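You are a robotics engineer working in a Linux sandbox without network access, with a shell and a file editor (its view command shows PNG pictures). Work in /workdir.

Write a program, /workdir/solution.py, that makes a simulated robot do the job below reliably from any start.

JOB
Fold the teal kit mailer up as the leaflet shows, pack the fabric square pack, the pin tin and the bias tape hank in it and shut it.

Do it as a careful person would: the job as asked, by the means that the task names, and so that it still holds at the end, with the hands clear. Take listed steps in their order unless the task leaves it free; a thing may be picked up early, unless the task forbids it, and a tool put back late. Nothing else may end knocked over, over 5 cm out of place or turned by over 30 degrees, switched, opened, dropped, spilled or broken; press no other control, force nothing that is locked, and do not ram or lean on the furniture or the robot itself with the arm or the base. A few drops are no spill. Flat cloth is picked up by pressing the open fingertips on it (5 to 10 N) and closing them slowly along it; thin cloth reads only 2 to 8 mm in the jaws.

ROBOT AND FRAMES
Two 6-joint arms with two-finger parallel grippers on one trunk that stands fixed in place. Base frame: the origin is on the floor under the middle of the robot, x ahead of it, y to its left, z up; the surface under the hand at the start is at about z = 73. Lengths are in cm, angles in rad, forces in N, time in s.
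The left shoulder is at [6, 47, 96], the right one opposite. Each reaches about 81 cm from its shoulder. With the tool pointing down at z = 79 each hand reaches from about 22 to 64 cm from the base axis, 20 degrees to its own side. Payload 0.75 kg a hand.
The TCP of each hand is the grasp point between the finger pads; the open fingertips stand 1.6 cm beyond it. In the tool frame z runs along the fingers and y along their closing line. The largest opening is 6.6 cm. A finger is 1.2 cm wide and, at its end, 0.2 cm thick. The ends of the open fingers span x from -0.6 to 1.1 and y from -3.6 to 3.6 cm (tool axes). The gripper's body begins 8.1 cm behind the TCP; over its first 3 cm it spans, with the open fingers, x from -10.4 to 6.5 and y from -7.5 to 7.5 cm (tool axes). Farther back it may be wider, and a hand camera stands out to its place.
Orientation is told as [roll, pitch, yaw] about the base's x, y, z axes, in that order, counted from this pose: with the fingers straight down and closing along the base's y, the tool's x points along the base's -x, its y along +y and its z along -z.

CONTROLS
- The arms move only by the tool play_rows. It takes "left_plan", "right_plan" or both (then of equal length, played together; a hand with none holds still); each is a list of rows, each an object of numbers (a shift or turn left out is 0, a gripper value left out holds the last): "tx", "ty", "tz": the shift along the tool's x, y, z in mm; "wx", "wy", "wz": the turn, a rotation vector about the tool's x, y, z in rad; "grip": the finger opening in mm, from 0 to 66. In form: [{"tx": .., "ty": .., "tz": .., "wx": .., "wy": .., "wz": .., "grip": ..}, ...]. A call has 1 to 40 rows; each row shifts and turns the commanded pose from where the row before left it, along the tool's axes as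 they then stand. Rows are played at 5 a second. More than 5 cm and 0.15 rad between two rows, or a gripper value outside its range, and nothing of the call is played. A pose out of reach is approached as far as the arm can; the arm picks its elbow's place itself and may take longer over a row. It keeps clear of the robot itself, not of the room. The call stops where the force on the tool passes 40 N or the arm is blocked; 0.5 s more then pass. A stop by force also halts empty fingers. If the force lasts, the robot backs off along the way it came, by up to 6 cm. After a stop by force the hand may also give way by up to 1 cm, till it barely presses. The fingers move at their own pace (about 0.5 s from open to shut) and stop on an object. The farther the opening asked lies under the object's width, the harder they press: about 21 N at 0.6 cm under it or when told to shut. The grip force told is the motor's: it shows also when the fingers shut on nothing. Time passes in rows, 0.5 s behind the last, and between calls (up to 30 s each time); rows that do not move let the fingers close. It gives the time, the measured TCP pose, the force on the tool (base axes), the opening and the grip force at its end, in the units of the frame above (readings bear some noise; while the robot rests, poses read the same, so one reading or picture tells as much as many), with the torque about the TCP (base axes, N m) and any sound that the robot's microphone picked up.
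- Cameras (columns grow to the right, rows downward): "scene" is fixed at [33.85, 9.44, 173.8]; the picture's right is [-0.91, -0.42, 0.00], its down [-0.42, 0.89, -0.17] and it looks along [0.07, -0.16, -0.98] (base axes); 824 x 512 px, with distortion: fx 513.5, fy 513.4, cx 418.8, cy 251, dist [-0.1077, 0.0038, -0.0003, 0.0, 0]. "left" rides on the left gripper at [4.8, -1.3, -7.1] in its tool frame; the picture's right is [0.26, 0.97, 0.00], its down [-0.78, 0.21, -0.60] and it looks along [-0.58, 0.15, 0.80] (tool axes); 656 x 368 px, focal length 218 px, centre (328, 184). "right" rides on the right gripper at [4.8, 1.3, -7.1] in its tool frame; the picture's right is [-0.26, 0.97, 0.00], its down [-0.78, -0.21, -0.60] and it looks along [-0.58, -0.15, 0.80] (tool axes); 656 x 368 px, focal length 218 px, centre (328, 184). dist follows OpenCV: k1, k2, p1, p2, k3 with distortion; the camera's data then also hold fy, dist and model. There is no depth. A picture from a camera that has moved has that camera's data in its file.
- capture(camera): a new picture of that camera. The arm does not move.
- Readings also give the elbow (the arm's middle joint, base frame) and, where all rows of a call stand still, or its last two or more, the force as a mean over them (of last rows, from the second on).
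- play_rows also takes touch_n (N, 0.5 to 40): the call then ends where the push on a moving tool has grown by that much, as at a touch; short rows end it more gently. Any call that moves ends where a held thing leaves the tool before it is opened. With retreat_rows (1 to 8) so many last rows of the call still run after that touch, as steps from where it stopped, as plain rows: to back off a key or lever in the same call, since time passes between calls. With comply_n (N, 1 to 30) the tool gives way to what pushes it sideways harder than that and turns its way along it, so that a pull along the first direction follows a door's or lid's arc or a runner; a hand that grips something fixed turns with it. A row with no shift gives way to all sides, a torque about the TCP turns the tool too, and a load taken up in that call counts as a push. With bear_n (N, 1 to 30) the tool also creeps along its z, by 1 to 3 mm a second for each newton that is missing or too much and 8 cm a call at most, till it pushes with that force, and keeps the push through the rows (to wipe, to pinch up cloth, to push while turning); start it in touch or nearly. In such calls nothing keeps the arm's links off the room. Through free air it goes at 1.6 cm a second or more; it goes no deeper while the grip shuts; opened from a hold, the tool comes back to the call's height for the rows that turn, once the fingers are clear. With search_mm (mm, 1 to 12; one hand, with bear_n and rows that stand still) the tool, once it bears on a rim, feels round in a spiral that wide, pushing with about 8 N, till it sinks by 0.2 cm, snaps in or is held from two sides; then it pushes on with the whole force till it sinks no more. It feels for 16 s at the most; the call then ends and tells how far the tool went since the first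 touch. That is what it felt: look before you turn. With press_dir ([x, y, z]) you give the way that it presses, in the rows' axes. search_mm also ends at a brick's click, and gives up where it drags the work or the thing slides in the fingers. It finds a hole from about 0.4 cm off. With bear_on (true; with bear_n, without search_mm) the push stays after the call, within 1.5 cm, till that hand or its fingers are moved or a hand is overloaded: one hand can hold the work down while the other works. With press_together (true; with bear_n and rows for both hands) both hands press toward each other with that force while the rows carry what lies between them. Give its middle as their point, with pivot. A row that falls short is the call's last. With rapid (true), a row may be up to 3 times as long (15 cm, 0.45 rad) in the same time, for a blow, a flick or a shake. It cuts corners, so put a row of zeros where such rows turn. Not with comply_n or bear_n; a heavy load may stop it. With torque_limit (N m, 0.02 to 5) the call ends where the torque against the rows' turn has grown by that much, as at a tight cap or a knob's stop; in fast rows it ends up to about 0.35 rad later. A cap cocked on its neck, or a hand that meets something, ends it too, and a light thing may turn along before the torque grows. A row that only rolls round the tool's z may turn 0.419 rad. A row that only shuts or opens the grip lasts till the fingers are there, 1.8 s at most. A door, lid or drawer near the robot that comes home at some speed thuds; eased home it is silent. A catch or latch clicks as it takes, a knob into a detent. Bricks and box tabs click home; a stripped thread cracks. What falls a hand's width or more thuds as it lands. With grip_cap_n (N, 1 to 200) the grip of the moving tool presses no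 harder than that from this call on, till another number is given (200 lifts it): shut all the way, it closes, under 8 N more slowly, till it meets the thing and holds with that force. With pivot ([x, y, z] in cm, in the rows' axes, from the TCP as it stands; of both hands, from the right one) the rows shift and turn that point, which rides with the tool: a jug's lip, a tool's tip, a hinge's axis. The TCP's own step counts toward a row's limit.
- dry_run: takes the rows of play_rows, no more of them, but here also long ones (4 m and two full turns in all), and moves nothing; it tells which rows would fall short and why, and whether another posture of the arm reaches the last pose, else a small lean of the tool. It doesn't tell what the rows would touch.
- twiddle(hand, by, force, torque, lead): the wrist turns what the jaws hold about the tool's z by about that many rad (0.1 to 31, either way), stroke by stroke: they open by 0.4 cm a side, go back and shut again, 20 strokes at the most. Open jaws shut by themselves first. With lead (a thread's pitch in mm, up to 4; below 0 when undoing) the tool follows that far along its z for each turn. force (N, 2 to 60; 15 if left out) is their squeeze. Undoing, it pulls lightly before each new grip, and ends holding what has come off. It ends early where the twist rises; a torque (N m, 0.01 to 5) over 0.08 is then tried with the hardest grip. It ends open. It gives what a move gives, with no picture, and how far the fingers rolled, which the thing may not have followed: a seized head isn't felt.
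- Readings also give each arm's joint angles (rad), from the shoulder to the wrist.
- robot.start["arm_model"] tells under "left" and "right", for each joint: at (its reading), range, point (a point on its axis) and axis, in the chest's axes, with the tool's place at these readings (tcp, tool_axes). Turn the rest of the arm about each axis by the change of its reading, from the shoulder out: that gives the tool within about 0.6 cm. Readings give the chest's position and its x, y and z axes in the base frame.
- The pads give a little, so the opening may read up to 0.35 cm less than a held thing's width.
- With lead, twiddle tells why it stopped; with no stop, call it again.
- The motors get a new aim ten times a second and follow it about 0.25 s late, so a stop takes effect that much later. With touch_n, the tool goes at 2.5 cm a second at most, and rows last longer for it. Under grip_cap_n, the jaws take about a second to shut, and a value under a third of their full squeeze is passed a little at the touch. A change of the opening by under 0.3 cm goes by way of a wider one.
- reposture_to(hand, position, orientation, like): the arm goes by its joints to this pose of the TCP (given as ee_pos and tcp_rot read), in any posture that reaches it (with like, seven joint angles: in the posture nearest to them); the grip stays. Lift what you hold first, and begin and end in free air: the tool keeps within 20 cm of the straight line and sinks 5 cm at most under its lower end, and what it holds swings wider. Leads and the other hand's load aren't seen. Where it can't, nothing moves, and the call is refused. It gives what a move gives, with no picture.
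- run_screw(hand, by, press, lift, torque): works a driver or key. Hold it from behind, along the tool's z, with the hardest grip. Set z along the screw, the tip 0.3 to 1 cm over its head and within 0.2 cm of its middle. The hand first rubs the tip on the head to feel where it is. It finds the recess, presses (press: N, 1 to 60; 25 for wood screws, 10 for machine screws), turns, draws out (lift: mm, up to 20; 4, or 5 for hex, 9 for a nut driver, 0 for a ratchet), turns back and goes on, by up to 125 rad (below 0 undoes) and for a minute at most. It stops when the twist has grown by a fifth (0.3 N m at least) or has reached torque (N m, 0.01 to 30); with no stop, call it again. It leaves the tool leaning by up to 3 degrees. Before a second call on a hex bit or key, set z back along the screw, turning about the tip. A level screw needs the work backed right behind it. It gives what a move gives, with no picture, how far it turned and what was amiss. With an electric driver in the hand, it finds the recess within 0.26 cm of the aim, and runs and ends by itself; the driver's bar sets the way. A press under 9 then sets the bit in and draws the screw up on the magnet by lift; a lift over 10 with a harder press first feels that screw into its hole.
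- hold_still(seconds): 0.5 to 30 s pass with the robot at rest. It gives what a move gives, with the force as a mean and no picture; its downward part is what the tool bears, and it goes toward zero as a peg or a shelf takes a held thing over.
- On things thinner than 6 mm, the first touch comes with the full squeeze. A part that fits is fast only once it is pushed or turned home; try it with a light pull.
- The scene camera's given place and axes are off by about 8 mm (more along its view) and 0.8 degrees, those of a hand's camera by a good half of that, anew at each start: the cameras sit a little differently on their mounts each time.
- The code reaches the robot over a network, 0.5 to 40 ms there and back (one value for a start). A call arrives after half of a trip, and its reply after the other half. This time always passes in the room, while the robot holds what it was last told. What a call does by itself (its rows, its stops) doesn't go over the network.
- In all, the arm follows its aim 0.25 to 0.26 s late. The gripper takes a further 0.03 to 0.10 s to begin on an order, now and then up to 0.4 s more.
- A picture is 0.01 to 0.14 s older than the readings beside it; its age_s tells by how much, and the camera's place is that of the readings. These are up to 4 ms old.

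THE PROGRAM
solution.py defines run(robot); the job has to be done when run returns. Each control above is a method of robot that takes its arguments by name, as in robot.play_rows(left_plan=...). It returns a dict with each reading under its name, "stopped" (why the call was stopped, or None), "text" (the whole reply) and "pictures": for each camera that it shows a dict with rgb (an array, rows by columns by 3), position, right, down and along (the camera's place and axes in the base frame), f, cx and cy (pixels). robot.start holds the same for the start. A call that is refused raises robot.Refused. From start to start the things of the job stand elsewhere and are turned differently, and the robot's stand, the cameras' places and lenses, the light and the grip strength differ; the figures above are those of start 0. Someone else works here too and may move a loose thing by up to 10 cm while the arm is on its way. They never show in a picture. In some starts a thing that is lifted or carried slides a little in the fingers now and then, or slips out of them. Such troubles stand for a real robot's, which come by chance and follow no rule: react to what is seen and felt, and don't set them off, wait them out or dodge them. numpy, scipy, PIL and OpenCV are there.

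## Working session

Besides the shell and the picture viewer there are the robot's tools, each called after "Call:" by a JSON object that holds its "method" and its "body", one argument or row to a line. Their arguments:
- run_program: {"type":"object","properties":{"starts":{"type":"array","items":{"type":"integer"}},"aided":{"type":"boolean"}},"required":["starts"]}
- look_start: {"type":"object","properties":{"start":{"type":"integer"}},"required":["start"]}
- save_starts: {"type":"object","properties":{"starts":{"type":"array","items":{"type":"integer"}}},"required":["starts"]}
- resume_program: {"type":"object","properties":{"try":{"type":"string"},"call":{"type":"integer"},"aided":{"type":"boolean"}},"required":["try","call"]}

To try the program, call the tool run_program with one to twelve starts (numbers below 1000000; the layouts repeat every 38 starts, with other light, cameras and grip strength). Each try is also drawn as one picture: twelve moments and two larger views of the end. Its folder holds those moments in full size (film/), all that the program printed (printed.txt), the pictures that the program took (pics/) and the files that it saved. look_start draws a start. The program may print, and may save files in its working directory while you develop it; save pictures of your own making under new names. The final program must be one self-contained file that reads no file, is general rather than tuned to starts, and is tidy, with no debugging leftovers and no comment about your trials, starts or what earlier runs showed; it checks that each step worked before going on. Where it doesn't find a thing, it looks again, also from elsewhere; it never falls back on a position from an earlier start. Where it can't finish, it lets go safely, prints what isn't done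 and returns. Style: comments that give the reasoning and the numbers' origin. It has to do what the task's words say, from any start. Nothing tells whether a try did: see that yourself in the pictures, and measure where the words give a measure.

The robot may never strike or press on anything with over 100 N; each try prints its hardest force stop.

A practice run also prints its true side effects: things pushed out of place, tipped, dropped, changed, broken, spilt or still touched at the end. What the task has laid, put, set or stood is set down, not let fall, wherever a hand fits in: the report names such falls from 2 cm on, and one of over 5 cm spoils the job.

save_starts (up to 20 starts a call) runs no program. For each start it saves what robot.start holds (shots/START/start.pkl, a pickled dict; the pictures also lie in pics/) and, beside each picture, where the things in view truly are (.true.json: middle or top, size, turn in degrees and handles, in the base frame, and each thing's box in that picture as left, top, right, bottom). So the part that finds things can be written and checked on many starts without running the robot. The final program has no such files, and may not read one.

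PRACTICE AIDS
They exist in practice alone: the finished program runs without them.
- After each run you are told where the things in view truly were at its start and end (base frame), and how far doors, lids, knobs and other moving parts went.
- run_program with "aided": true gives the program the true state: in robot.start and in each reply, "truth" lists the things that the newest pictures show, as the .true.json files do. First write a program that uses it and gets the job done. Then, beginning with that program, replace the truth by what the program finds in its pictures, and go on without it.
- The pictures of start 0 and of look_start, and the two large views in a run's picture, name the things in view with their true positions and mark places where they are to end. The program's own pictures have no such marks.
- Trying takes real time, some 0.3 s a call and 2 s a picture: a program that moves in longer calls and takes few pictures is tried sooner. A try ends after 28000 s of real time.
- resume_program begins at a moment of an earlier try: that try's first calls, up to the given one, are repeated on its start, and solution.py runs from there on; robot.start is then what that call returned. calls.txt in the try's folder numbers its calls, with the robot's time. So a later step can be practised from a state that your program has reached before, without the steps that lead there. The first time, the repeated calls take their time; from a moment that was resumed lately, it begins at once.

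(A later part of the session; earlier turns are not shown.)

```bash
cd /workdir; cat src/a_geom.py src/b_model.py src/c_vision.py
```

```text
import copy
import re
from contextlib import suppress
from dataclasses import dataclass, field, replace
from functools import partial
from itertools import product

import cv2
import numpy as np
from scipy.ndimage import map_coordinates
from scipy.spatial.distance import cdist
from scipy.spatial.transform import Rotation

# ---------------------------------------------------------------- geometry

X, Y, Z = np.eye(3)
SIDES = {'left': 1, 'right': -1}
OTHER = {'left': 'right', 'right': 'left'}


def vec(*numbers):
    return np.array(numbers, float)


def unit(v):
    return v / np.linalg.norm(v)


def sind(degrees):
    return np.sin(np.radians(degrees))


def cosd(degrees):
    return np.cos(np.radians(degrees))


def spin(rotvec):
    """Rotation matrix of a rotation vector (rad)."""
    return cv2.Rodrigues(np.array(rotvec, float))[0]


def turn(axis, degrees):
    return spin(np.radians(degrees) * axis)


def rotvec_of(matrix):
    return Rotation.from_matrix(matrix).as_rotvec()


def attitude(yaw=0, du=0, dv=0):
    """Tool axes: fingers down and closing along the second axis, turned by yaw,
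    then leaned so that the hand's body moves du and dv degrees along the first two axes."""
    return spin(np.radians([-dv, du, 0])) @ turn(Z, yaw) @ np.diag([-1., 1., -1.])


# ---------------------------------------------------------------- arm kinematics

# Link sizes as robot.start['arm_model'] gives them (cm). The model's third joint is a dummy.
UPPER_ARM, FOREARM, HAND = vec(5.955, 0, 30), 30., 20.
# The usable ranges. Near the straight elbow (0.196) and wrist (0) small moves need wild joint turns,
# and the shoulder keeps 0.05 in reserve for pressing.
JOINT_LOW = vec(-3., -1.8, .55, -3., .27, -3.)
JOINT_HIGH = vec(3., 1.17, 3.05, 3., 2.15, 3.)
JOINT_RESERVE, LONGEST_SPAN = .08, 59.3
LINK_TO_TOOL = np.array([[0, 0, 1.], [0, 1, 0], [-1, 0, 0]])


def shoulder(side):
    return vec(6, 47 * SIDES[side], 96)


def read_joints(side, reading):
    """The six joint angles, signed so that both arms share one model."""
    q = np.array(reading[side + '_joint angles'])[[0, 1, 3, 4, 5, 6]]
    return q * [-1, 1, 1, -1, 1, -1] if side == 'left' else q


def forward(side, q):
    """TCP, tool axes, and a point on and the direction of each joint's axis."""
    base = spin(q[0] * Z)
    upper = base @ spin(q[1] * Y)
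    fore = upper @ spin((q[2] - np.pi / 2) * Y)
    rolled = fore @ spin(q[3] * X)
    hand = rolled @ spin(q[4] * Y)
    top = shoulder(side)
    elbow = top + upper @ UPPER_ARM
    wrist = elbow + FOREARM * fore[:, 0]
    points = np.array([top, top, elbow, wrist, wrist, wrist])
    axes = np.array([Z, base[:, 1], base[:, 1], fore[:, 0], rolled[:, 1], hand[:, 0]])
    return wrist + HAND * hand[:, 0], hand @ spin(q[5] * X) @ LINK_TO_TOOL, points, axes


def rotated(a, b, angle):
    return a * np.cos(angle) - b * np.sin(angle), a * np.sin(angle) + b * np.cos(angle)


def inverse(side, tcp, axes, near=None):
    """Joint angles for one tool pose or many; of the wrist's two solutions the one closer to near."""
    x, y, z = (tcp - HAND * axes[..., 2] - shoulder(side)).T
    upper = np.linalg.norm(UPPER_ARM)
    span = np.clip(np.sqrt(x * x + y * y + z * z), 1, upper + FOREARM - 1e-3)
    azimuth, slope = np.arctan2(y, x), np.arctan2(z, np.hypot(x, y))
    upper_slope = slope + np.arccos((upper ** 2 + span ** 2 - FOREARM ** 2) / (2 * upper * span))
    fore_slope = slope - np.arccos((FOREARM ** 2 + span ** 2 - upper ** 2) / (2 * FOREARM * span))

    def in_forearm(direction):
        x, y, z = direction.T
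        x, y = rotated(x, y, -azimuth)
        x, z = rotated(x, z, -fore_slope)
        return x, y, z

    x, y, z = in_forearm(axes[..., 2])
    pitch, roll = np.arctan2(np.hypot(y, z), x), np.arctan2(y, -z)
    x, y, z = in_forearm(axes[..., 1])
    y, z = rotated(y, z, -roll)
    z, x = rotated(z, x, -pitch)
    lift = np.arctan2(UPPER_ARM[2], UPPER_ARM[0]) - upper_slope
    q = vec(azimuth, lift, np.pi / 2 - fore_slope - lift, roll, pitch, np.arctan2(z, y)).T
    if near is None:
        return q
    flipped = q * [1, 1, 1, 1, -1, 1] + [0, 0, 0, np.pi, 0, np.pi]
    return min((near + (k - near + np.pi) % (2 * np.pi) - np.pi for k in (q, flipped)),
               key=lambda k: np.abs(k - near).sum())


def overreach(side, tcp, axes):
    """By how much each joint (in 0.1 rad) and the arm's span (cm) pass their limits; below 0 there is room."""
    q = inverse(side, tcp, axes)
    stretch = np.linalg.norm(tcp - HAND * axes[..., 2] - shoulder(side), axis=-1, keepdims=True) - LONGEST_SPAN
    return np.concatenate([10 * (JOINT_RESERVE - np.minimum(q - JOINT_LOW, JOINT_HIGH - q)), stretch], -1)


# ---------------------------------------------------------------- the mailer's shape

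# Mailer frame: origin on the table under the middle of the base, u toward the lid, v to the left.
# The outlines (cm) were measured on the flat blank. The creases lie in the card's middle plane.
TABLE_Z, CARD = 73., .3


class Panel:
    def __init__(self, name, parent, hinge, outward, outline):
        self.name, self.parent = name, parent
        self.hinge, self.outward = vec(*hinge, CARD / 2), vec(*outward, 0)
        self.axis = np.cross(self.outward, Z)  # a positive angle folds the panel up
        corners = np.array([(u, v, CARD / 2) for u, v in outline])
        if np.cross(corners[1] - corners[0], corners[2] - corners[1])[2] < 0:
            corners = corners[::-1]
        self.corners = corners
        self.edges = np.roll(corners, -1, 0) - corners
        self.normals = np.array([unit(np.cross(edge, Z)) for edge in self.edges])

    def on_crease(self, *points):
        return self.parent and all(abs((p - self.hinge) @ self.outward) < .01 for p in points)


def make_panels():
    def both(half):
        return half + [(u, -v) for u, v in reversed(half)]

    panels = [Panel('base', None, (0, 0), (1, 0), both([(-5.65, 9.3), (5.65, 9.3)])),
              Panel('front', 'base', (-5.65, 0), (-1, 0), both([(-11.85, 9), (-5.65, 9)])),
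              Panel('back', 'base', (5.65, 0), (1, 0), both([(5.65, 9), (12, 9)])),
              Panel('lid', 'back', (12, 0), (1, 0), both([(12, 8.2), (23.05, 8.2)])),
              Panel('tuck', 'lid', (23.05, 0), (1, 0),
                    both([(23.05, 7.75), (26.55, 7.75), (27.65, 7.45), (28.45, 6.65), (28.75, 5.55)]))]
    for side, s in SIDES.items():
        for name, parent, crease, outline in (
                ('front ear', 'front', 9, [(-11.65, 9), (-11.52, 11.65), (-10.17, 14.13),
                                           (-6.35, 14.13), (-6, 13.8), (-6, 9)]),
                ('back ear', 'back', 9, [(11.75, 9), (11.6, 11.7), (10.2, 14.13),
                                         (6.35, 14.13), (6, 13.8), (6, 9)]),
                ('outer', 'base', 9.3, [(-5.77, 9.3), (-5.77, 15.65), (5.77, 15.65), (5.77, 9.3)]),
                ('top', side + ' outer', 15.65, [(-5.35, 15.65), (-5.33, 16.4), (5.33, 16.4), (5.35, 15.65)]),
                ('inner', side + ' top', 16.4, [(-5.33, 16.4), (-5.02, 22.37), (5.02, 22.37), (5.33, 16.4)]),
                ('wing', 'lid', 8.2, [(12.25, 8.2), (12.7, 9.6), (13.4, 10.7), (14.4, 11.7), (15.6, 12.65),
                                      (17, 13.57), (20.5, 13.57), (22.38, 8.2)])):
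            panels.append(Panel(f'{side} {name}', parent, (0, s * crease), (0, s), [(u, s * v) for u, v in outline]))
    return panels


PANELS = make_panels()
INDEX = {panel.name: i for i, panel in enumerate(PANELS)}


def lineage(i):
    """The panel's number and those of all panels between it and the base."""
    return [i] + lineage(INDEX[PANELS[i].parent]) if i else []


CARRIED_BY = np.array([[j in lineage(i) for j in range(len(PANELS))] for i in range(len(PANELS))])


def edge_samples(step=.4):
    """Points on all cut edges and creases: panel, place, outward normal, and whether it is a cut."""
    samples = []
    for i, panel in enumerate(PANELS):
        children = [p for p in PANELS if p.parent == panel.name]
        for start, edge, normal in zip(panel.corners, panel.edges, panel.normals):
            if any(child.on_crease(start, start + edge) for child in children):
                continue
            count = max(1, int(np.linalg.norm(edge) / step))
            for point in start + np.outer((np.arange(count) + .5) / count, edge):
                in_notch = point[0] < -11 and abs(point[1]) < 1.3
                on_tab = abs(point[1]) > 22.3 and 1.8 < abs(point[0]) < 4.1
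                if panel.on_crease(start, start + edge):
                    samples += [(i, point, normal, False), (i, point, -normal, False)]
                elif not in_notch and not on_tab:
                    samples.append((i, point, normal, True))
    return [np.array(column) for column in zip(*samples)]


def place_panels(origin, axes, angles):
    """Rotation and shift that take each panel from the flat blank to its place."""
    rotations, shifts = [axes], [origin]
    for panel, angle in zip(PANELS[1:], angles[1:]):
        parent = INDEX[panel.parent]
        rotation = rotations[parent] @ turn(panel.axis, angle)
        rotations.append(rotation)
        shifts.append(shifts[parent] + (rotations[parent] - rotation) @ panel.hinge)
    return np.array(rotations), np.array(shifts)


def cast_rays(placed, eye, points, grow=0.):
    """For each panel and point: where the ray from the eye meets the panel (1 = at the point), or inf."""
    hits = []
    for panel, rotation, shift in zip(PANELS, *placed):
        start, ways = (eye - shift) @ rotation, (points - eye) @ rotation
        t = (CARD / 2 - start[2]) / (ways[:, 2] + 1e-12)
        beyond = (start + t[:, None] * ways) @ panel.normals.T - (panel.corners * panel.normals).sum(1)
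        hits.append(np.where((t > 0) & (beyond.max(1) < grow), t, np.inf))
    return np.array(hits)


# ---------------------------------------------------------------- seeing

def table_colour(rgb):
    """In a picture from the start, the table is the largest thing that is bright in all three colours."""
    dimmest = rgb.min(2)
    return np.median(rgb[(dimmest >= np.percentile(dimmest, 80)) & (dimmest <= np.percentile(dimmest, 95))], 0)


class View:
    """One picture with its camera's data, white-balanced on the table's colour in that camera."""

    def __init__(self, name, reply, white, loaded=False):
        self.name, self.data, self.loaded = name, reply['pictures'][name], loaded
        self.eye = np.array(self.data['position'], float)
        axes = np.stack([self.data[k] for k in ('right', 'down', 'along')], 1)
        self.axes = Rotation.from_matrix(axes).as_matrix()
        self.joints = read_joints(name, reply) if name in SIDES else None
        rgb = np.float32(self.data['rgb'] / white)
        # The table's brightness varies by a fifth from picture to picture, and some show none of it. It is cream.
        table = rgb[rgb.min(2) > np.maximum(.88 * rgb.max(2), .6)]
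        self.rgb = rgb / np.float32(np.percentile(table, 70, 0) if len(table) > 5000 else 1) * np.float32([1, .97, .88])
        red, green, blue = cv2.GaussianBlur(self.rgb, (0, 0), .6).transpose(2, 0, 1)
        yellowness, redness = (green - blue) / (green + blue + .1), (red - green) / (red + green + .1)
        # Each threshold lies half-way between the thing's colour under glare and that of the table or the wood.
        self.masks = {'yellow': (yellowness > .24) & (redness > .02), 'red': (redness > .12) & (yellowness < .09),
                      'blue': (yellowness < -.14) & (blue > .3)}
        self.teal = (green - red) / (green + red + .15) * ~self.masks['blue']  # 0.3 on the card, else under 0.05
        self.red = red
        # 1 on card, -1 on the table, 0 on what may hide either: the dark robot and the coloured things.
        self.votes = np.float32(self.teal > .15) - ((self.teal < .08) & (red > .6) & (blue > .5))

    def pixels(self, pose, points):
        """Pixel coordinates and depth of points, seen from the pose (axes, eye)."""
        local = (points - pose[1]) @ pose[0]
        depth = local[..., 2]
        x, y = (local[..., k] / np.maximum(depth, .5) for k in (0, 1))
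        data = self.data
        if 'dist' in data:
            k1, k2, p1, p2, k3 = data['dist']
            r2 = np.minimum(x * x + y * y, 1.5)
            radial = 1 + k1 * r2 + k2 * r2 ** 2 + k3 * r2 ** 3
            x, y = (x * radial + 2 * p1 * x * y + p2 * (r2 + 2 * x * x),
                    y * radial + 2 * p2 * x * y + p1 * (r2 + 2 * y * y))
        return np.stack([data['cx'] + data['f'] * x, data['cy'] + data.get('fy', data['f']) * y], -1) - .5, depth

    def sample(self, image, pixels, outside=0.):
        return map_coordinates(image, [pixels[..., 1], pixels[..., 0]], order=1, cval=outside)

    def find_edges(self, pixels, normals, reach):
        """Along each normal, the offset (px) of the sharpest step from teal to something lighter."""
        steps = np.arange(-np.ceil(reach.max()) - 2, np.ceil(reach.max()) + 2.1, .5)
        lines = pixels[:, None] + steps[None, :, None] * normals[:, None]
        teal, red = self.sample(self.teal, lines, np.nan), self.sample(self.red, lines, np.nan)
        lighter = (red[:, 8:] > red[:, :-8] + .05) & (red[:, 8:] > .36)  # the fingers are darker than 0.36
        drop = np.where(lighter & (teal[:, :-8] > .15), teal[:, :-8] - teal[:, 8:], 0)
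        drop *= np.clip(1.2 - .5 * (steps[4:-4] / reach[:, None]) ** 2, 0, 1) * (np.abs(steps[4:-4]) <= reach[:, None])
        best, rows = drop.argmax(1), np.arange(len(pixels))
        # Blur mixes colours linearly, so the edge lies where green minus red is at half height.
        window = self.sample(self.rgb[..., 1] - self.rgb[..., 0], lines[rows[:, None], best[:, None] + np.arange(9)])
        share = np.clip((window - window[:, -1:]) / np.maximum(window[:, :1] - window[:, -1:], 1e-3), 0, 1)
        return steps[best] + .5 * (share.sum(1) - .5), drop[rows, best] > .13


class Tracker:
    """Kalman filter over all that the pictures of the mailer tell.

    The motors' readings are off by a constant angle in each joint, which puts the fingertips
    up to 1 cm from where they are read, and the cameras sit askew. The blank's outline is known,
    so each picture of it corrects these errors along with its own pose and crease angles.
    Lengths are in cm and angles in degrees.
    """
    JOINTS = {'right': slice(0, 6), 'left': slice(6, 12)}
    MOUNT = {'right': slice(12, 18), 'left': slice(18, 24), 'scene': slice(24, 30)}
    JITTER = slice(30, 36)  # what one picture's camera pose has beyond the model
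    POSE = slice(36, 42)    # x, y, z, roll, pitch, yaw of the mailer
    PLACE = [36, 37, 41]    # of these, the three that change as it slides
    CREASES = 42            # then one angle for each panel

    def __init__(self):
        hand_mount, scene_mount = [.3] * 3 + [.3] * 3, [.8] * 3 + [1.2] * 3
        spread = [1.6] * 12 + hand_mount * 2 + scene_mount + [0] * 6 + [0, 0, .01, .02, .02, 0] + [.1] * len(PANELS)
        self.cov = np.diag(np.square(spread)) + 1e-8 * np.eye(len(spread))
        self.state = np.zeros(len(spread))
        self.state[self.POSE] = 33, -15, TABLE_Z, 0, 0, 0
        self.samples, self.free = edge_samples(), np.ones(len(PANELS), bool)

    def offsets(self, side):
        return np.radians(self.state[self.JOINTS[side]])

    def frame(self, state=None):
        pose = (self.state if state is None else state)[self.POSE]
        return pose[:3].copy(), turn(Z, pose[5]) @ turn(Y, pose[4]) @ turn(X, pose[3])

    def pose(self):
        return self.state[self.PLACE]

    def angle(self, name):
        return self.state[self.CREASES + INDEX[name]]

    def angles(self):
        return self.state[self.CREASES:].copy()

    def placed(self, state=None):
        state = self.state if state is None else state
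        return place_panels(*self.frame(state), state[self.CREASES:])

    def reset(self, i, value, spread):
        self.state[i] = value
        self.cov[i, :] = self.cov[:, i] = 0
        self.cov[i, i] = spread ** 2

    def expect(self, folds, spread):
        for name, angle in folds.items():
            if self.free[INDEX[name]]:
                self.reset(self.CREASES + INDEX[name], angle, spread)

    def lock(self, folds):
        self.expect(folds, .1)
        self.free[[INDEX[name] for name in folds]] = False

    def loosen(self, slip):
        """The mailer may have slid this far, and its bent creases may have crept."""
        self.cov[self.PLACE, self.PLACE] += np.square([slip, slip, 5 * slip])
        bent = self.CREASES + np.flatnonzero(self.free & (np.abs(self.angles()) > 5))
        self.cov[bent, bent] += .5

    def camera(self, view, state=None):
        """The camera's true axes and place, and the axes of the joints that carry it."""
        state = self.state if state is None else state
        axes, eye, joints = view.axes, view.eye, None
        if view.name in SIDES:
            tcp, tool = forward(view.name, view.joints)[:2]
            true_tcp, true_tool, *joints = forward(view.name, view.joints + np.radians(state[self.JOINTS[view.name]]))
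            axes, eye = true_tool @ tool.T @ axes, true_tcp + true_tool @ tool.T @ (eye - tcp)
        error = state[self.MOUNT[view.name]] + state[self.JITTER]
        return axes @ spin(np.radians(error[:3])), eye + axes @ error[3:], joints

    def visible_edges(self, view, state, cuts=False):
        """The samples at which the picture should show teal ending, or else a cut edge's brown line:
        panel, flat point, and the flat ways outward and along."""
        axes, eye, _ = self.camera(view, state)
        placed = self.placed(state)
        owner, flat, normal, cut = self.samples
        rotation, shift = placed[0][owner], placed[1][owner]
        sight = flat - np.einsum('nji,nj->ni', rotation, eye - shift)
        distance = np.linalg.norm(sight, axis=1)
        sight /= distance[:, None]
        along = np.cross(Z, normal)
        across = np.cross(along, sight)
        across /= np.linalg.norm(across, axis=1)[:, None] + 1e-9
        across *= np.where((across * normal).sum(1) < 0, -1, 1)[:, None]
        # Only the card's faces are teal, its cut edges are brown. A crease is rounded.
        flat = flat + (0 if cuts else CARD / 2) * np.where(cut[:, None], -np.sign(sight[:, 2:]) * Z, across)
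        points = np.einsum('nij,nj->ni', rotation, flat) + shift
        outward = np.einsum('nij,nj->ni', rotation, across)
        hits = cast_rays(placed, eye, points, .15)
        hits[owner, np.arange(len(owner))] = np.inf
        hidden = hits.min(0) < 1 - .5 / distance
        pixel = distance / view.data['f']
        clear = np.isinf(cast_rays(placed, eye, points + outward * (.2 + 2 * pixel)[:, None], .1).min(0))
        brown = cut * -(sight * normal).sum(1) * CARD / pixel  # how many pixels wide
        shows = brown > .9 if cuts else (clear | (brown > 2.2)) & (~cut | (np.abs(sight[:, 2]) > .12))
        pixels, depth = view.pixels((axes, eye), points)
        inside = (depth > 3) & (pixels > 4).all(1) & (pixels < np.array(view.teal.shape[::-1]) - 5).all(1)
        keep = inside & ~hidden & shows & (np.abs((sight * along).sum(1)) < .95)
        return owner[keep], flat[keep], across[keep], along[keep]

    def predict(self, view, state, owner, flat, across, along):
        """Pixels and picture normals of edge samples, and how the state moves them along those normals."""
        axes, eye, joints = self.camera(view, state)
        rotations, shifts = self.placed(state)
        points, across, along = (np.einsum('nij,nj->ni', rotations[owner], k) for k in (flat, across, along))
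        points = points + shifts[owner]
        pixels = view.pixels((axes, eye), points)[0]
        slope = np.stack([view.pixels((axes, eye), points + .01 * k)[0] - pixels for k in (X, Y, Z)], 2) / .01
        normals = np.einsum('nij,nj->ni', slope, along)[:, ::-1] * [1, -1]
        normals /= np.linalg.norm(normals, axis=1)[:, None]
        normals *= np.sign(np.einsum('ni,nij,nj->n', normals, slope, across))[:, None]
        pull = np.einsum('ni,nij->nj', normals, slope)
        moment = np.cross(points, pull)

        def swing(pivots, directions):
            return np.radians(moment @ directions.T - pull @ np.cross(directions, pivots).T)

        jacobian = np.zeros((len(points), len(state)))
        jacobian[:, self.MOUNT[view.name]] = jacobian[:, self.JITTER] = -np.hstack([swing(eye, axes.T), pull @ axes])
        if joints:
            jacobian[:, self.JOINTS[view.name]] = -swing(*joints)
        jacobian[:, self.POSE] = np.hstack([pull, swing(shifts[0], rotations[0].T)])
        pivots = np.einsum('nij,nj->ni', rotations, [p.hinge for p in PANELS]) + shifts
        directions = np.einsum('nij,nj->ni', rotations, [p.axis for p in PANELS])
        jacobian[:, self.CREASES:] = swing(pivots, directions) * CARRIED_BY[owner]
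        return pixels, normals, jacobian

    def align(self, view, reaches):
        """Fit the state to the edges found within each reach (px) in turn.
        Returns how many fit, their share of those found, the state and its covariance."""
        state, cov, information = self.state.copy(), self.cov, np.linalg.inv(self.cov)
        fitting = found = np.zeros(0, bool)
        for widest in reaches:
            edges = self.visible_edges(view, state)
            if len(edges[0]) < 20:
                return 0, 0., state, cov
            pixels, normals, jacobian = self.predict(view, state, *edges)
            reach = np.minimum(3 + 2.5 * np.sqrt((jacobian @ self.cov * jacobian).sum(1)), widest)
            offset, found = view.find_edges(pixels, normals, reach)
            target = pixels + offset[:, None] * normals
            for _ in range(3):
                pixels, normals, jacobian = self.predict(view, state, *edges)
                miss = ((target - pixels) * normals).sum(1)
                # Neighbouring samples share their errors, so each counts as a third of a measurement.
                noise = np.hypot(reach / 5, .03 * np.linalg.norm(jacobian[:, self.POSE][:, :3], axis=1))
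                weight = found / (1 + (miss / noise) ** 2) / (3 * noise ** 2)
                cov = np.linalg.inv(information + jacobian.T @ (weight[:, None] * jacobian))
                state = state + cov @ (jacobian.T @ (weight * miss) + information @ (self.state - state))
            fitting = found & (np.abs(miss) < 1.5 * noise)
        return fitting.sum(), fitting.sum() / max(found.sum(), 1), state, cov

    def update(self, view):
        """Take in a picture, and return how many edge samples fit."""
        for i, spread in zip(range(self.JITTER.start, self.JITTER.stop), [.12] * 3 + [.04] * 3):
            self.reset(i, 0, spread * (5 if view.loaded else 1))  # an arm that presses bends past its readings
        fits = [self.align(view, (40, 25, 15, 9, 5, 3, 3))]
        if fits[0][1] < .85:  # a wide search may have caught the wrong edges
            fits.append(self.align(view, (9, 7, 5, 3, 3)))
        count, share, state, cov = max(fits, key=lambda fit: fit[0])
        if count >= 20 and share > .5:
            self.state, self.cov = state, cov
            self.state[self.JITTER] = 0
        return count

    def cut_lines(self, view):
        """Where card lies behind card, only the brown cut edges tell how a panel stands. Counts those
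        that show as a line between teal and teal, less those in whose place there is plain teal."""
        edges = self.visible_edges(view, self.state, cuts=True)
        if not len(edges[0]):
            return 0
        pixels, normals, jacobian = self.predict(view, self.state, *edges)
        reach = 3.5 + .4 * np.linalg.norm(jacobian[:, self.POSE][:, :3], axis=1)
        teal = view.sample(view.teal, pixels[:, None] + np.linspace(-reach, reach, 21).T[..., None] * normals[:, None])
        ground = np.minimum(teal[:, 0], teal[:, -1])
        return ((ground > .15) * np.where(teal[:, 4:-4].min(1) < .7 * ground, 1, -1)).sum()

    def outlines(self, state):
        return [panel.corners @ rotation.T + shift for panel, rotation, shift in zip(PANELS, *self.placed(state))]

    def search_pose(self, view, yaws):
        """Find the mailer anywhere on the table by its silhouette in a picture from above."""
        cell, low, size = .5, vec(-10, -85), (260, 260)
        axes, eye, _ = self.camera(view)
        grid = np.dstack([low + cell * np.indices(size).transpose(1, 2, 0), np.full(size, TABLE_Z)])
        votes = view.sample(view.votes, view.pixels((axes, eye), grid)[0])
        best = (-np.inf,)
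        for yaw in yaws:
            state = self.state.copy()
            state[self.PLACE[2]] = yaw
            shadows = [(eye + (c - eye) * (eye[2] - TABLE_Z) / (eye[2] - c[:, 2:]))[:, :2] for c in self.outlines(state)]
            corner, far = np.vstack(shadows).min(0), np.vstack(shadows).max(0)
            shape = np.zeros(((far - corner) / cell + 2).astype(int), np.float32)
            for shadow in shadows:
                cv2.fillConvexPoly(shape, ((shadow - corner)[:, ::-1] / cell * 16).astype(np.int32), 1, shift=4)
            scores = cv2.matchTemplate(votes, shape, cv2.TM_CCORR)
            place = low + cell * np.array(np.unravel_index(scores.argmax(), scores.shape))
            best = max(best, (scores.max(), *(self.pose()[:2] + place - corner), yaw))
        for i, value, spread in zip(self.PLACE, best[1:], (1.5, 1.5, 4.)):
            self.reset(i, value, spread)

    def agreement(self, view):
        """The pixels of card and of table within the mailer's silhouette, as shares of all card in the picture."""
        pose, shape = self.camera(view)[:2], np.zeros(view.teal.shape, np.uint8)
        for corners in self.outlines(self.state):
            # Part of a panel may lie behind a hand's camera, so the outline is taken point by point.
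            pixels, depth = view.pixels(pose, np.linspace(corners, np.roll(corners, 1, 0), 20).reshape(-1, 3))
            if (depth > 1).sum() > 2:
                cv2.fillConvexPoly(shape, cv2.convexHull((pixels[depth > 1] * 16).astype(np.int32)), 1, shift=4)
        within, card = view.votes[shape > 0], (view.votes > 0).sum() + 1000
        return (within > 0).sum() / card, (within < 0).sum() / card

    def patches(self, view, mask, frame, half, cell, gap):
        """A mask's patches as points in the first two axes of a frame. Parts under gap apart count as one."""
        grid = np.indices(np.int32(2 * vec(*half) / cell)).transpose(1, 2, 0) * cell - half
        pixels, depth = view.pixels(self.camera(view)[:2], frame[0] + grid @ frame[1][:, :2].T)
        marked = np.uint8((view.sample(np.float32(mask), pixels) > .5) & (depth > 2))
        marked = cv2.morphologyEx(marked, cv2.MORPH_OPEN, np.ones((3, 3), np.uint8))
        disc = cv2.getStructuringElement(cv2.MORPH_ELLIPSE, (int(gap / cell) | 1,) * 2)
        count, labels = cv2.connectedComponents(cv2.dilate(marked, disc))
        return [grid[labels * marked == k] for k in range(1, count)]
```

```bash
cd /workdir; cat src/d_arms.py src/e_plan.py; cat an/rp.py an/edit.py an/lib.py; cat build.py
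```

```text
# ---------------------------------------------------------------- moving

TIP = vec(.4, 0, 1.48)  # the middle between the fingertips' ends, as the hand cameras and touches show it
OPEN, SHUT = 6.6, 0.

# The soft joints, fitted to readings of free moves: how far each sags (rad) under a unit of the
# arm's own weight, its friction's dead band (rad), and how far it gives (rad per N cm).
SAG = vec(0, 8.4, 5.7, 28.6, 15.9, 25.7) / 1000
DEAD_BAND, DEAD_BAND_PER_SAG = vec(4.5, 0, 8.1, 3, 3.2, 7) / 1000, vec(0, .66, .15, 0, 0, 0)
GIVE = vec(5.5, 4.6, 4.6, 18, 15, 40) / 1e5


class Setback(Exception):
    """A step has gone wrong. It may be tried again after a fresh look."""


@dataclass
class Way:
    """A waypoint in the mailer's frame for the tool point `at`. Axes and grip (cm) left out stay as they are."""
    point: tuple
    axes: np.ndarray = None
    grip: float = None
    at: tuple = tuple(TIP)
    push: tuple = (0, 0, 0)                    # the force (N) that the point is to exert there
    folds: dict = field(default_factory=dict)  # crease angles that will have changed by then
    touching: tuple = ()                       # panels that may lie against the working finger
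    slack: float = 30.                         # by how many degrees the planner may readily turn the hand
    loose: bool = False                        # whether it may also shift the point

    def __post_init__(self):
        self.point, self.at, self.push = vec(*self.point), vec(*self.at), vec(*self.push)

    def but(self, **changes):
        return replace(self, **changes)

    def tcp(self):
        return self.point - self.axes @ self.at


class Arm:
    """Turns true tool poses into rows, making up for reading errors, sag and friction."""

    def __init__(self, side, reading, tracker):
        self.side, self.tracker = side, tracker
        self.read = self.goal = read_joints(side, reading)  # where the joints are, and are meant to be
        self.lag, self.push, self.grip = np.zeros(6), np.zeros(3), OPEN
        self.aim = self.goal - self.sag(self.goal)          # what the controller is believed to be told
        self.hold = self.grasp = None                       # its kind of hold on the mailer, and that hold's waypoint
        self.load = 0.                                      # the radius of what it carries

    def pose(self, joints=None):
        """True TCP and tool axes at these readings (by default the ones meant)."""
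        return forward(self.side, (self.goal if joints is None else joints) + self.tracker.offsets(self.side))[:2]

    def sag(self, joints):
        _, tool, points, axes = forward(self.side, joints)
        levers = (np.outer([1.81, 1.81, 0, 0, 0, 0], points[2] - points[1])
                  + np.outer([1.28, 1.28, 1.28, 0, 0, 0], points[3] - points[2]) + tool @ vec(-1.5, 0, 10))
        return SAG * (axes * np.cross(levers, -Z)).sum(1) / 30

    def expand(self, ways, frame, step):
        """Even steps through the waypoints: TCP, axes, grip and push, in the base frame."""
        origin, basis = frame
        (tcp, axes), push, grip, steps, joints = self.pose(), self.push, self.grip, [], self.goal
        for way in ways:
            start, end = tcp + axes @ way.at, origin + basis @ way.point
            twist = np.zeros(3) if way.axes is None else rotvec_of(axes.T @ basis @ way.axes)
            grip = grip if way.grip is None else way.grip
            last = axes @ spin(twist)
            before, joints = joints, inverse(self.side, end - last @ way.at, last, joints)
            count = int(np.ceil(max(np.linalg.norm(end - start) / step - .05, np.linalg.norm(twist) / .115, .5,
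                                    np.linalg.norm(basis @ way.push - push) / 4, np.abs(joints - before).max() / .2)))
            for share in np.arange(1, count + 1) / count:
                now = axes @ spin(share * twist)
                steps.append((start + share * (end - start) - now @ way.at, now, grip,
                              push + share * (basis @ way.push - push)))
            tcp, axes, _, push = steps[-1]
        return steps

    def row(self, tcp, axes, grip, push):
        offsets = self.tracker.offsets(self.side)
        goal = inverse(self.side, tcp, axes, self.goal + offsets) - offsets
        sag = self.sag(goal)
        band = DEAD_BAND + DEAD_BAND_PER_SAG * np.abs(sag)
        # A joint trails by its dead band. At a reversal the command crosses that band six times as fast as
        # the joint is to move, so it neither dwells there nor jumps back and forth.
        _, _, points, joint_axes = forward(self.side, goal)
        levers = GIVE[:, None] * np.cross(joint_axes, tcp + axes @ TIP - points)
        lag = np.clip(self.lag - 6 * (goal - self.goal + levers @ (push - self.push)), -band, band)
        give = levers @ push
        aim = goal - sag - lag + give
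        (old, old_axes), (new, new_axes) = forward(self.side, self.aim)[:2], forward(self.side, aim)[:2]
        shift, twist = old_axes.T @ (new - old) * 10, rotvec_of(old_axes.T @ new_axes)
        excess = max(np.linalg.norm(shift) / 49, np.linalg.norm(twist) / .148)
        if excess > 1:  # over the limits of a row: the next one makes up for the rest
            shift, twist = shift / excess, twist / excess
            aim = inverse(self.side, old + old_axes @ shift / 10, old_axes @ spin(twist), aim)
        self.goal, self.aim, self.lag, self.push, self.grip = goal, aim, lag, push, grip
        return dict(zip(('tx', 'ty', 'tz', 'wx', 'wy', 'wz', 'grip'), map(float, (*shift, *twist, grip * 10))))

    def relax(self):
        """Mean to be just where the arm is, pushing nowhere, with every joint in the middle of its dead band."""
        self.goal, self.lag, self.push = self.read, np.zeros(6), np.zeros(3)

    def error(self):
        """Where the fingertips are, less where they are meant to be."""
        (tcp, axes), (goal, goal_axes) = self.pose(self.read), self.pose()
        return tcp - goal + (axes - goal_axes) @ TIP


# ---------------------------------------------------------------- keeping clear

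def hand_spheres(side, grip):
    """The hand as spheres in its tool frame: x, y, z, radius, the room that each is to keep, and its finger.
    The sizes are those of the gripper's outline in the pictures."""
    spheres = []
    for sign in (1, -1):
        for depth in (.5, 1.5, 2.6, 4, 5.6, 7.5):
            radius, half_width = .1 + .2 * min(depth, 6.5), .5 + .34 * min(depth, 6.5)
            spheres += [(TIP[0] + k * (half_width - radius), sign * (grip / 2 + radius), TIP[2] - depth,
                         radius, .3, sign) for k in (-1, 0, 1)]
    spheres += [(x, y, -8.9, 1.8, 1.2, 0) for x in (-1.2, 1.6) for y in (-6, -3, 0, 3, 6)]  # the fingers' rail
    spheres += [(4.7, -1.3 * SIDES[side], -8.2, 2, 1, 0),                                     # the camera
                (-8.5, 0, -11.8, 3.3, 1, 0), (-4.5, 0, -12.3, 1.9, 1, 0)]                    # the empty mount
    spheres += [(0, 0, z, 3.4, 1, 0) for z in (-13, -17, -21)]                               # the wrist
    return np.array(spheres)


def arm_spheres(side, tcp, axes, grip, load=0.):
    """The spheres of the hand, its load and the forearm, in the base frame."""
    elbow, wrist = forward(side, inverse(side, tcp, axes))[2][2:4]
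    hand = np.vstack([hand_spheres(side, grip), (*TIP, load, load / 4, 0)])
    hand[:, :3] = tcp + hand[:, :3] @ axes.T
    return np.vstack([hand, [(*(wrist + k * (elbow - wrist)), 3.5, 1, 0) for k in (.2, .4, .6)]])


class Block:
    """An upright box that the hands and the mailer keep clear of. A loose one takes no harm from a slight nudge."""

    def __init__(self, middle, half, yaw=0., loose=False):
        self.middle, self.half, self.axes, self.loose = vec(*middle), vec(*half), turn(Z, yaw), loose

    @classmethod
    def around(cls, points, margin, low, high, loose=False):
        """The smallest block over these points of the table, between two heights above it."""
        middle, size, yaw = cv2.minAreaRect(np.float32(points[:, :2]))
        return cls((*middle, TABLE_Z + (low + high) / 2), (*(vec(*size) / 2 + margin), (high - low) / 2), yaw, loose)

    def distance(self, points, sideways=False):
        """Below 0 it is the shortest way out of the block, or else the way out sideways."""
        beyond = np.abs((points - self.middle) @ self.axes) - self.half
        depth = np.where(sideways & (beyond[..., 2] < 0), beyond[..., :2].max(-1), beyond.max(-1))
        return np.linalg.norm(np.maximum(beyond, 0), axis=-1) + np.minimum(depth, 0)


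# The board that carries the arms, and 1.3 cm more: the robot guards it by its readings, which are off by about that.
PLATE = Block((0, 0, 81), (19.3, 60, 2.5))
RIM_NORMALS = np.array([np.resize(p.normals, (10, 3)) for p in PANELS])
RIM_OFFSETS = np.array([np.resize((p.corners * p.normals).sum(1), 10) for p in PANELS])


def clearance(blocks, points):
    return np.min([block.distance(points) for block in blocks], 0)


def panel_distances(placed, points):
    """From each panel to each point."""
    flat = (points - placed[1][:, None]) @ placed[0]
    beyond = (RIM_NORMALS @ flat.transpose(0, 2, 1) - RIM_OFFSETS[..., None]).max(1)
    return np.hypot(np.maximum(beyond, 0), flat[..., 2] - CARD / 2) - CARD / 2


class Planner:
    """Turns the hand at each waypoint, and shifts the loose ones, till it is clear of everything and in reach."""

    def __init__(self, arm, blocks, other):
        self.side, self.load, self.blocks, self.other = arm.side, arm.load, blocks, other
        self.frame, self.angles = arm.tracker.frame(), arm.tracker.angles()

    def misfit(self, way, placed, change):
        """By how much each sphere (cm) and each joint (0.1 rad) lacks room."""
        origin, basis = self.frame
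        axes = basis @ spin(change[:3]) @ way.axes
        tcp = origin + basis @ (way.point + 10 * change[3:]) - axes @ way.at
        spheres = arm_spheres(self.side, tcp, axes, way.grip, self.load)
        centres, (radius, room, finger) = spheres[:, :3], spheres[:, 3:].T
        distances = panel_distances(placed, centres)
        working = (finger != 0) & (finger * way.at[1] >= 0)
        distances[np.ix_([INDEX[name] for name in way.touching], working)] = np.inf
        apart = cdist(centres, self.other[:, :3]) - self.other[:, 3] - 1
        nearest = np.min([distances.min(0), apart.min(1), centres[:, 2] - TABLE_Z, clearance(self.blocks, centres)], 0)
        lack = (radius + room - nearest) * (way.loose or np.linalg.norm(centres - tcp - axes @ way.at, axis=1) > 1)
        return np.maximum(np.r_[lack, overreach(self.side, tcp, axes)], 0)

    def refine(self, ways):
        """Damped Gauss-Newton over all waypoints."""
        placed = [place_panels(*self.frame, with_folds(self.angles, way.folds)) for way in ways]
        count = len(ways)
        # Two penalties keep the change small and even: on itself and on its steps from one waypoint to the next.
        firmness = np.ravel([[30 / way.slack] * 3 + [1 if way.loose else 1e3] * 3 for way in ways])
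        steps = np.kron(np.diff(np.eye(count), axis=0), np.diag([3.] * 3 + [1.] * 3))
        prior = np.diag(firmness ** 2) + steps.T @ steps

        def misfits(changes):
            return np.array([self.misfit(*k) for k in zip(ways, placed, changes.reshape(-1, 6))])

        changes, damping = np.zeros(6 * count), 3.
        lack = misfits(changes)
        for _ in range(12):
            normal, gradient = prior.copy(), prior @ changes
            for i in np.flatnonzero(lack.any(1)):
                part = slice(6 * i, 6 * i + (6 if ways[i].loose else 3))
                slopes = np.array([self.misfit(ways[i], placed[i], changes[6 * i:6 * i + 6] + nudge) - lack[i]
                                   for nudge in .003 * np.eye(6)[:part.stop - part.start]]) / .003
                normal[part, part] += slopes @ slopes.T
                gradient[part] += slopes @ lack[i]
            for _ in range(4):
                tried = changes - np.linalg.solve(normal + damping * np.eye(len(normal)), gradient)
                tried_lack = misfits(tried)
                gain = (lack ** 2).sum() + changes @ prior @ changes - (tried_lack ** 2).sum() - tried @ prior @ tried
                damping *= .5 if gain > 0 else 5
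                if gain > 0:
                    changes, lack = tried, tried_lack
                    break
            if gain < .003:
                break
        return [way.but(point=way.point + 10 * change[3:], axes=spin(change[:3]) @ way.axes)
                for way, change in zip(ways, changes.reshape(-1, 6))]


SQUARE = 2  # the blank's yaw at which both hands best reach its flaps past the robot's plate


def with_folds(angles, folds):
    angles = angles.copy()
    for name, angle in folds.items():
        angles[INDEX[name]] = angle
    return angles


def outline(angles):
    """Points about 1.6 cm apart along the panels' edges, in the mailer's frame."""
    rotations, shifts = place_panels(np.zeros(3), np.eye(3), angles)
    owner, flat = (column[::4] for column in edge_samples()[:2])
    return np.einsum('nij,nj->ni', rotations[owner], flat) + shifts[owner]


def put(poses, points):
    """Points of the mailer's frame in the base frame, for each of its poses (x, y, yaw)."""
    x, y = rotated(points[:, 0], points[:, 1], np.radians(poses[:, 2:]))
    return np.stack([x + poses[:, :1], y + poses[:, 1:2], np.broadcast_to(TABLE_Z + points[:, 2], x.shape)], -1)


def crowding(poses, points, blocks):
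    """The cost of the mailer lacking 1.2 cm of room, twice the error of its sliding, at each pose."""
    points, cost = put(poses, points), 0
    for block in blocks:
        lack = np.maximum(1.2 - block.distance(points, block.loose).min(1), 0)  # a loose one would be shoved so far
        cost = cost + (np.maximum(.6 * lack, 2.5 * (lack - 1.7)) if block.loose else 3 * lack)
    return cost


def awkwardness(poses, needs, blocks):
    """By how much the hands lack reach or room for their waypoints at each pose of the mailer."""
    lacks, bases = [], Rotation.from_euler('z', poses[:, 2:], degrees=True).as_matrix()
    for side, way in needs:
        spheres = hand_spheres(side, way.grip)
        places = put(poses, np.vstack([way.tcp(), way.tcp() + spheres[:, :3] @ way.axes.T]))
        room = (spheres[:, 3] + spheres[:, 4] - clearance(blocks, places[:, 1:])).max(1)
        reach = overreach(side, places[:, 0], bases @ way.axes).max(1)
        # The planner turns the hand for a fingertip that merely touches a panel, which wins about 2 cm.
        lacks.append(np.maximum(np.maximum(room, reach) + (-2 if way.touching else .2), 0))
    worst = np.max(lacks, 0)
    return worst + worst ** 2 / 2 + np.mean(lacks, 0)


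def suitability(poses, choices, blocks):
    """The awkwardness of each choice of waypoints at each pose. Later choices are makeshifts and cost 1 more."""
    return np.array([awkwardness(poses, needs, blocks) + rank for rank, needs in enumerate(choices)])


def choose_pose(tracker, choices, carriers, bother, blocks, nearest):
    """The pose at which the hands can best do their waypoints, with a free way to it, and the carrier's number.
    Each choice pairs hands with waypoints. Each carrier has such pairs for its hold, and says whether it can turn
    the mailer; bother is the cost of taking each hold. The mailer's middle stays beyond x = nearest."""
    now, shape = tracker.pose(), outline(tracker.angles())
    poses = np.array(list(product(now[0] + np.arange(-21, 22, 1.5), now[1] + np.arange(-36, 37, 1.5),
                                  (now[2], *range(SQUARE - 64, 45, 8)))))
    poses = poses[np.all((poses[:, :2] > (nearest, -32)) & (poses[:, :2] < (44, 3)), 1) | np.all(poses == now, 1)]
    # Till the walls stand it is hard to turn, and only a blank that lies square suits all the steps up to there.
    askew = np.maximum(np.abs(poses[:, 2] - SQUARE) - 4, 0) * (.008 if tracker.angle('front') > 70 else .2)
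    costs = np.abs(poses - now) @ (.04, .04, .012) + askew + crowding(poses, shape, blocks)
    hopeful = (costs < costs.min() + 7) | np.all(poses == now, 1)
    poses, costs = poses[hopeful], costs[hopeful] + suitability(poses[hopeful], choices, blocks).min(0)
    tolls = np.array([cost + awkwardness(now[None], holds, blocks) + awkwardness(poses, holds, blocks)
                      + (0 if turns else 100) * (poses[:, 2] != now[2]) for (holds, turns), cost in zip(carriers, bother)])
    costs += tolls.min(0) * np.any(poses != now, 1)
    # For the best of them, add how much tighter the way is than its ends.
    hopeful = np.argsort(costs)[:400]
    paths, numbers = np.linspace(now, poses[hopeful], 9).reshape(-1, 3), tolls[:, hopeful].argmin(0)
    strains = np.choose(np.tile(numbers, 9), [awkwardness(paths, holds, blocks) for holds, _ in carriers])
    strains = (strains + crowding(paths, shape, blocks)).reshape(9, -1)
    best = np.argmin(costs[hopeful] + np.maximum(strains.max(0) - np.maximum(strains[[0, -1]].max(0), .5), 0))
    return poses[hopeful[best]], numbers[best]


"""Replays recorded fits with other settings."""
from lib import *
from mont import pics
from ov import mkview
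def abbr(n): return ''.join(w[0] for w in n.split()).upper()
def load(run):
    fits,seen,P=pics(run); W=pickle.load(open(glob.glob(f'/workdir/runs/{run}')[0]+'/whites.pkl','rb')); return fits,P,W
def replay(fit,P,W,outcomes=None,slip=None,prep=None,show=()):
    recs,state,cov,oc,sl,who=fit
    rig=Rig.__new__(Rig); rig.tracker=T=Tracker(); T.state=state.copy(); T.cov=cov.astype(float)+1e-7*np.eye(len(cov))
    T.free=np.diag(cov)[T.CREASES:]>.011
    T.free[[INDEX[n] for n in('tuck','lid','back','left wing','right wing','front')]]=True
    rig.wary=True; rig.arms={s:type('A',(),{'load':0})() for s in SIDES}
    rig.outcomes=oc if outcomes is None else outcomes(T,oc)
    views=[mkview(r,P,W) for r in recs]
    if prep: prep(T,views)
    ok=rig.fit(views,sl if slip is None else slip); tr={}
    for v in views: tr.update(v.truth)
    e=T.pose()-tr['box'][:3] if 'box' in tr else np.zeros(3)
    return f"{recs[-1][0]} {who} {'ok' if ok else 'MISPLACED'} err {e.round(1)} "+' '.join(f'{abbr(p.name)}:{T.angle(p.name):.0f}/{tr[p.name]:.0f}' for p in PANELS[1:] if p.name in tr and (p.name in show or abs(T.angle(p.name)-tr[p.name])>5))
def edit(p,*pairs):
    p='/workdir/src/'+p; s=open(p).read()
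    for a,b in pairs:
        assert s.count(a)==1,(s.count(a),a)
        s=s.replace(a,b)
    open(p,'w').write(s)
import sys,pickle,time,glob,json
for f in sorted(glob.glob('/workdir/src/[a-w]_*.py')): exec(compile(open(f).read(),f,'exec'))
np.set_printoptions(precision=2,suppress=True,linewidth=170)
def joints(h,p,R,at=TIP): return np.degrees(inverse(h,vec(*p)-R@at,R))
"""build.py [cheat=N] [last=N] [RUN/CALL ...] | final"""
import sys,glob,pickle
src=''.join(open(f).read() for f in sorted(glob.glob('/workdir/src/[a-w]_*.py')))
if 'final' not in sys.argv:
    o=dict(a.split('=') for a in sys.argv[1:] if '=' in a); cps=[]
    for a in sys.argv[1:]:
        if '/' in a:
            r,c=a.split('/'); cps.append(pickle.load(open(glob.glob(f'/workdir/runs/{r}*')[0]+'/marks.pkl','rb'))[int(c)])
    src+=f"CHEAT, LAST = {o.get('cheat',0)}, {o.get('last',99)}\nCHECKPOINTS = {cps!r}\n"+open('/workdir/src/x_dev.py').read()
compile(src,'s','exec'); open('/workdir/solution.py','w').write(src)
```

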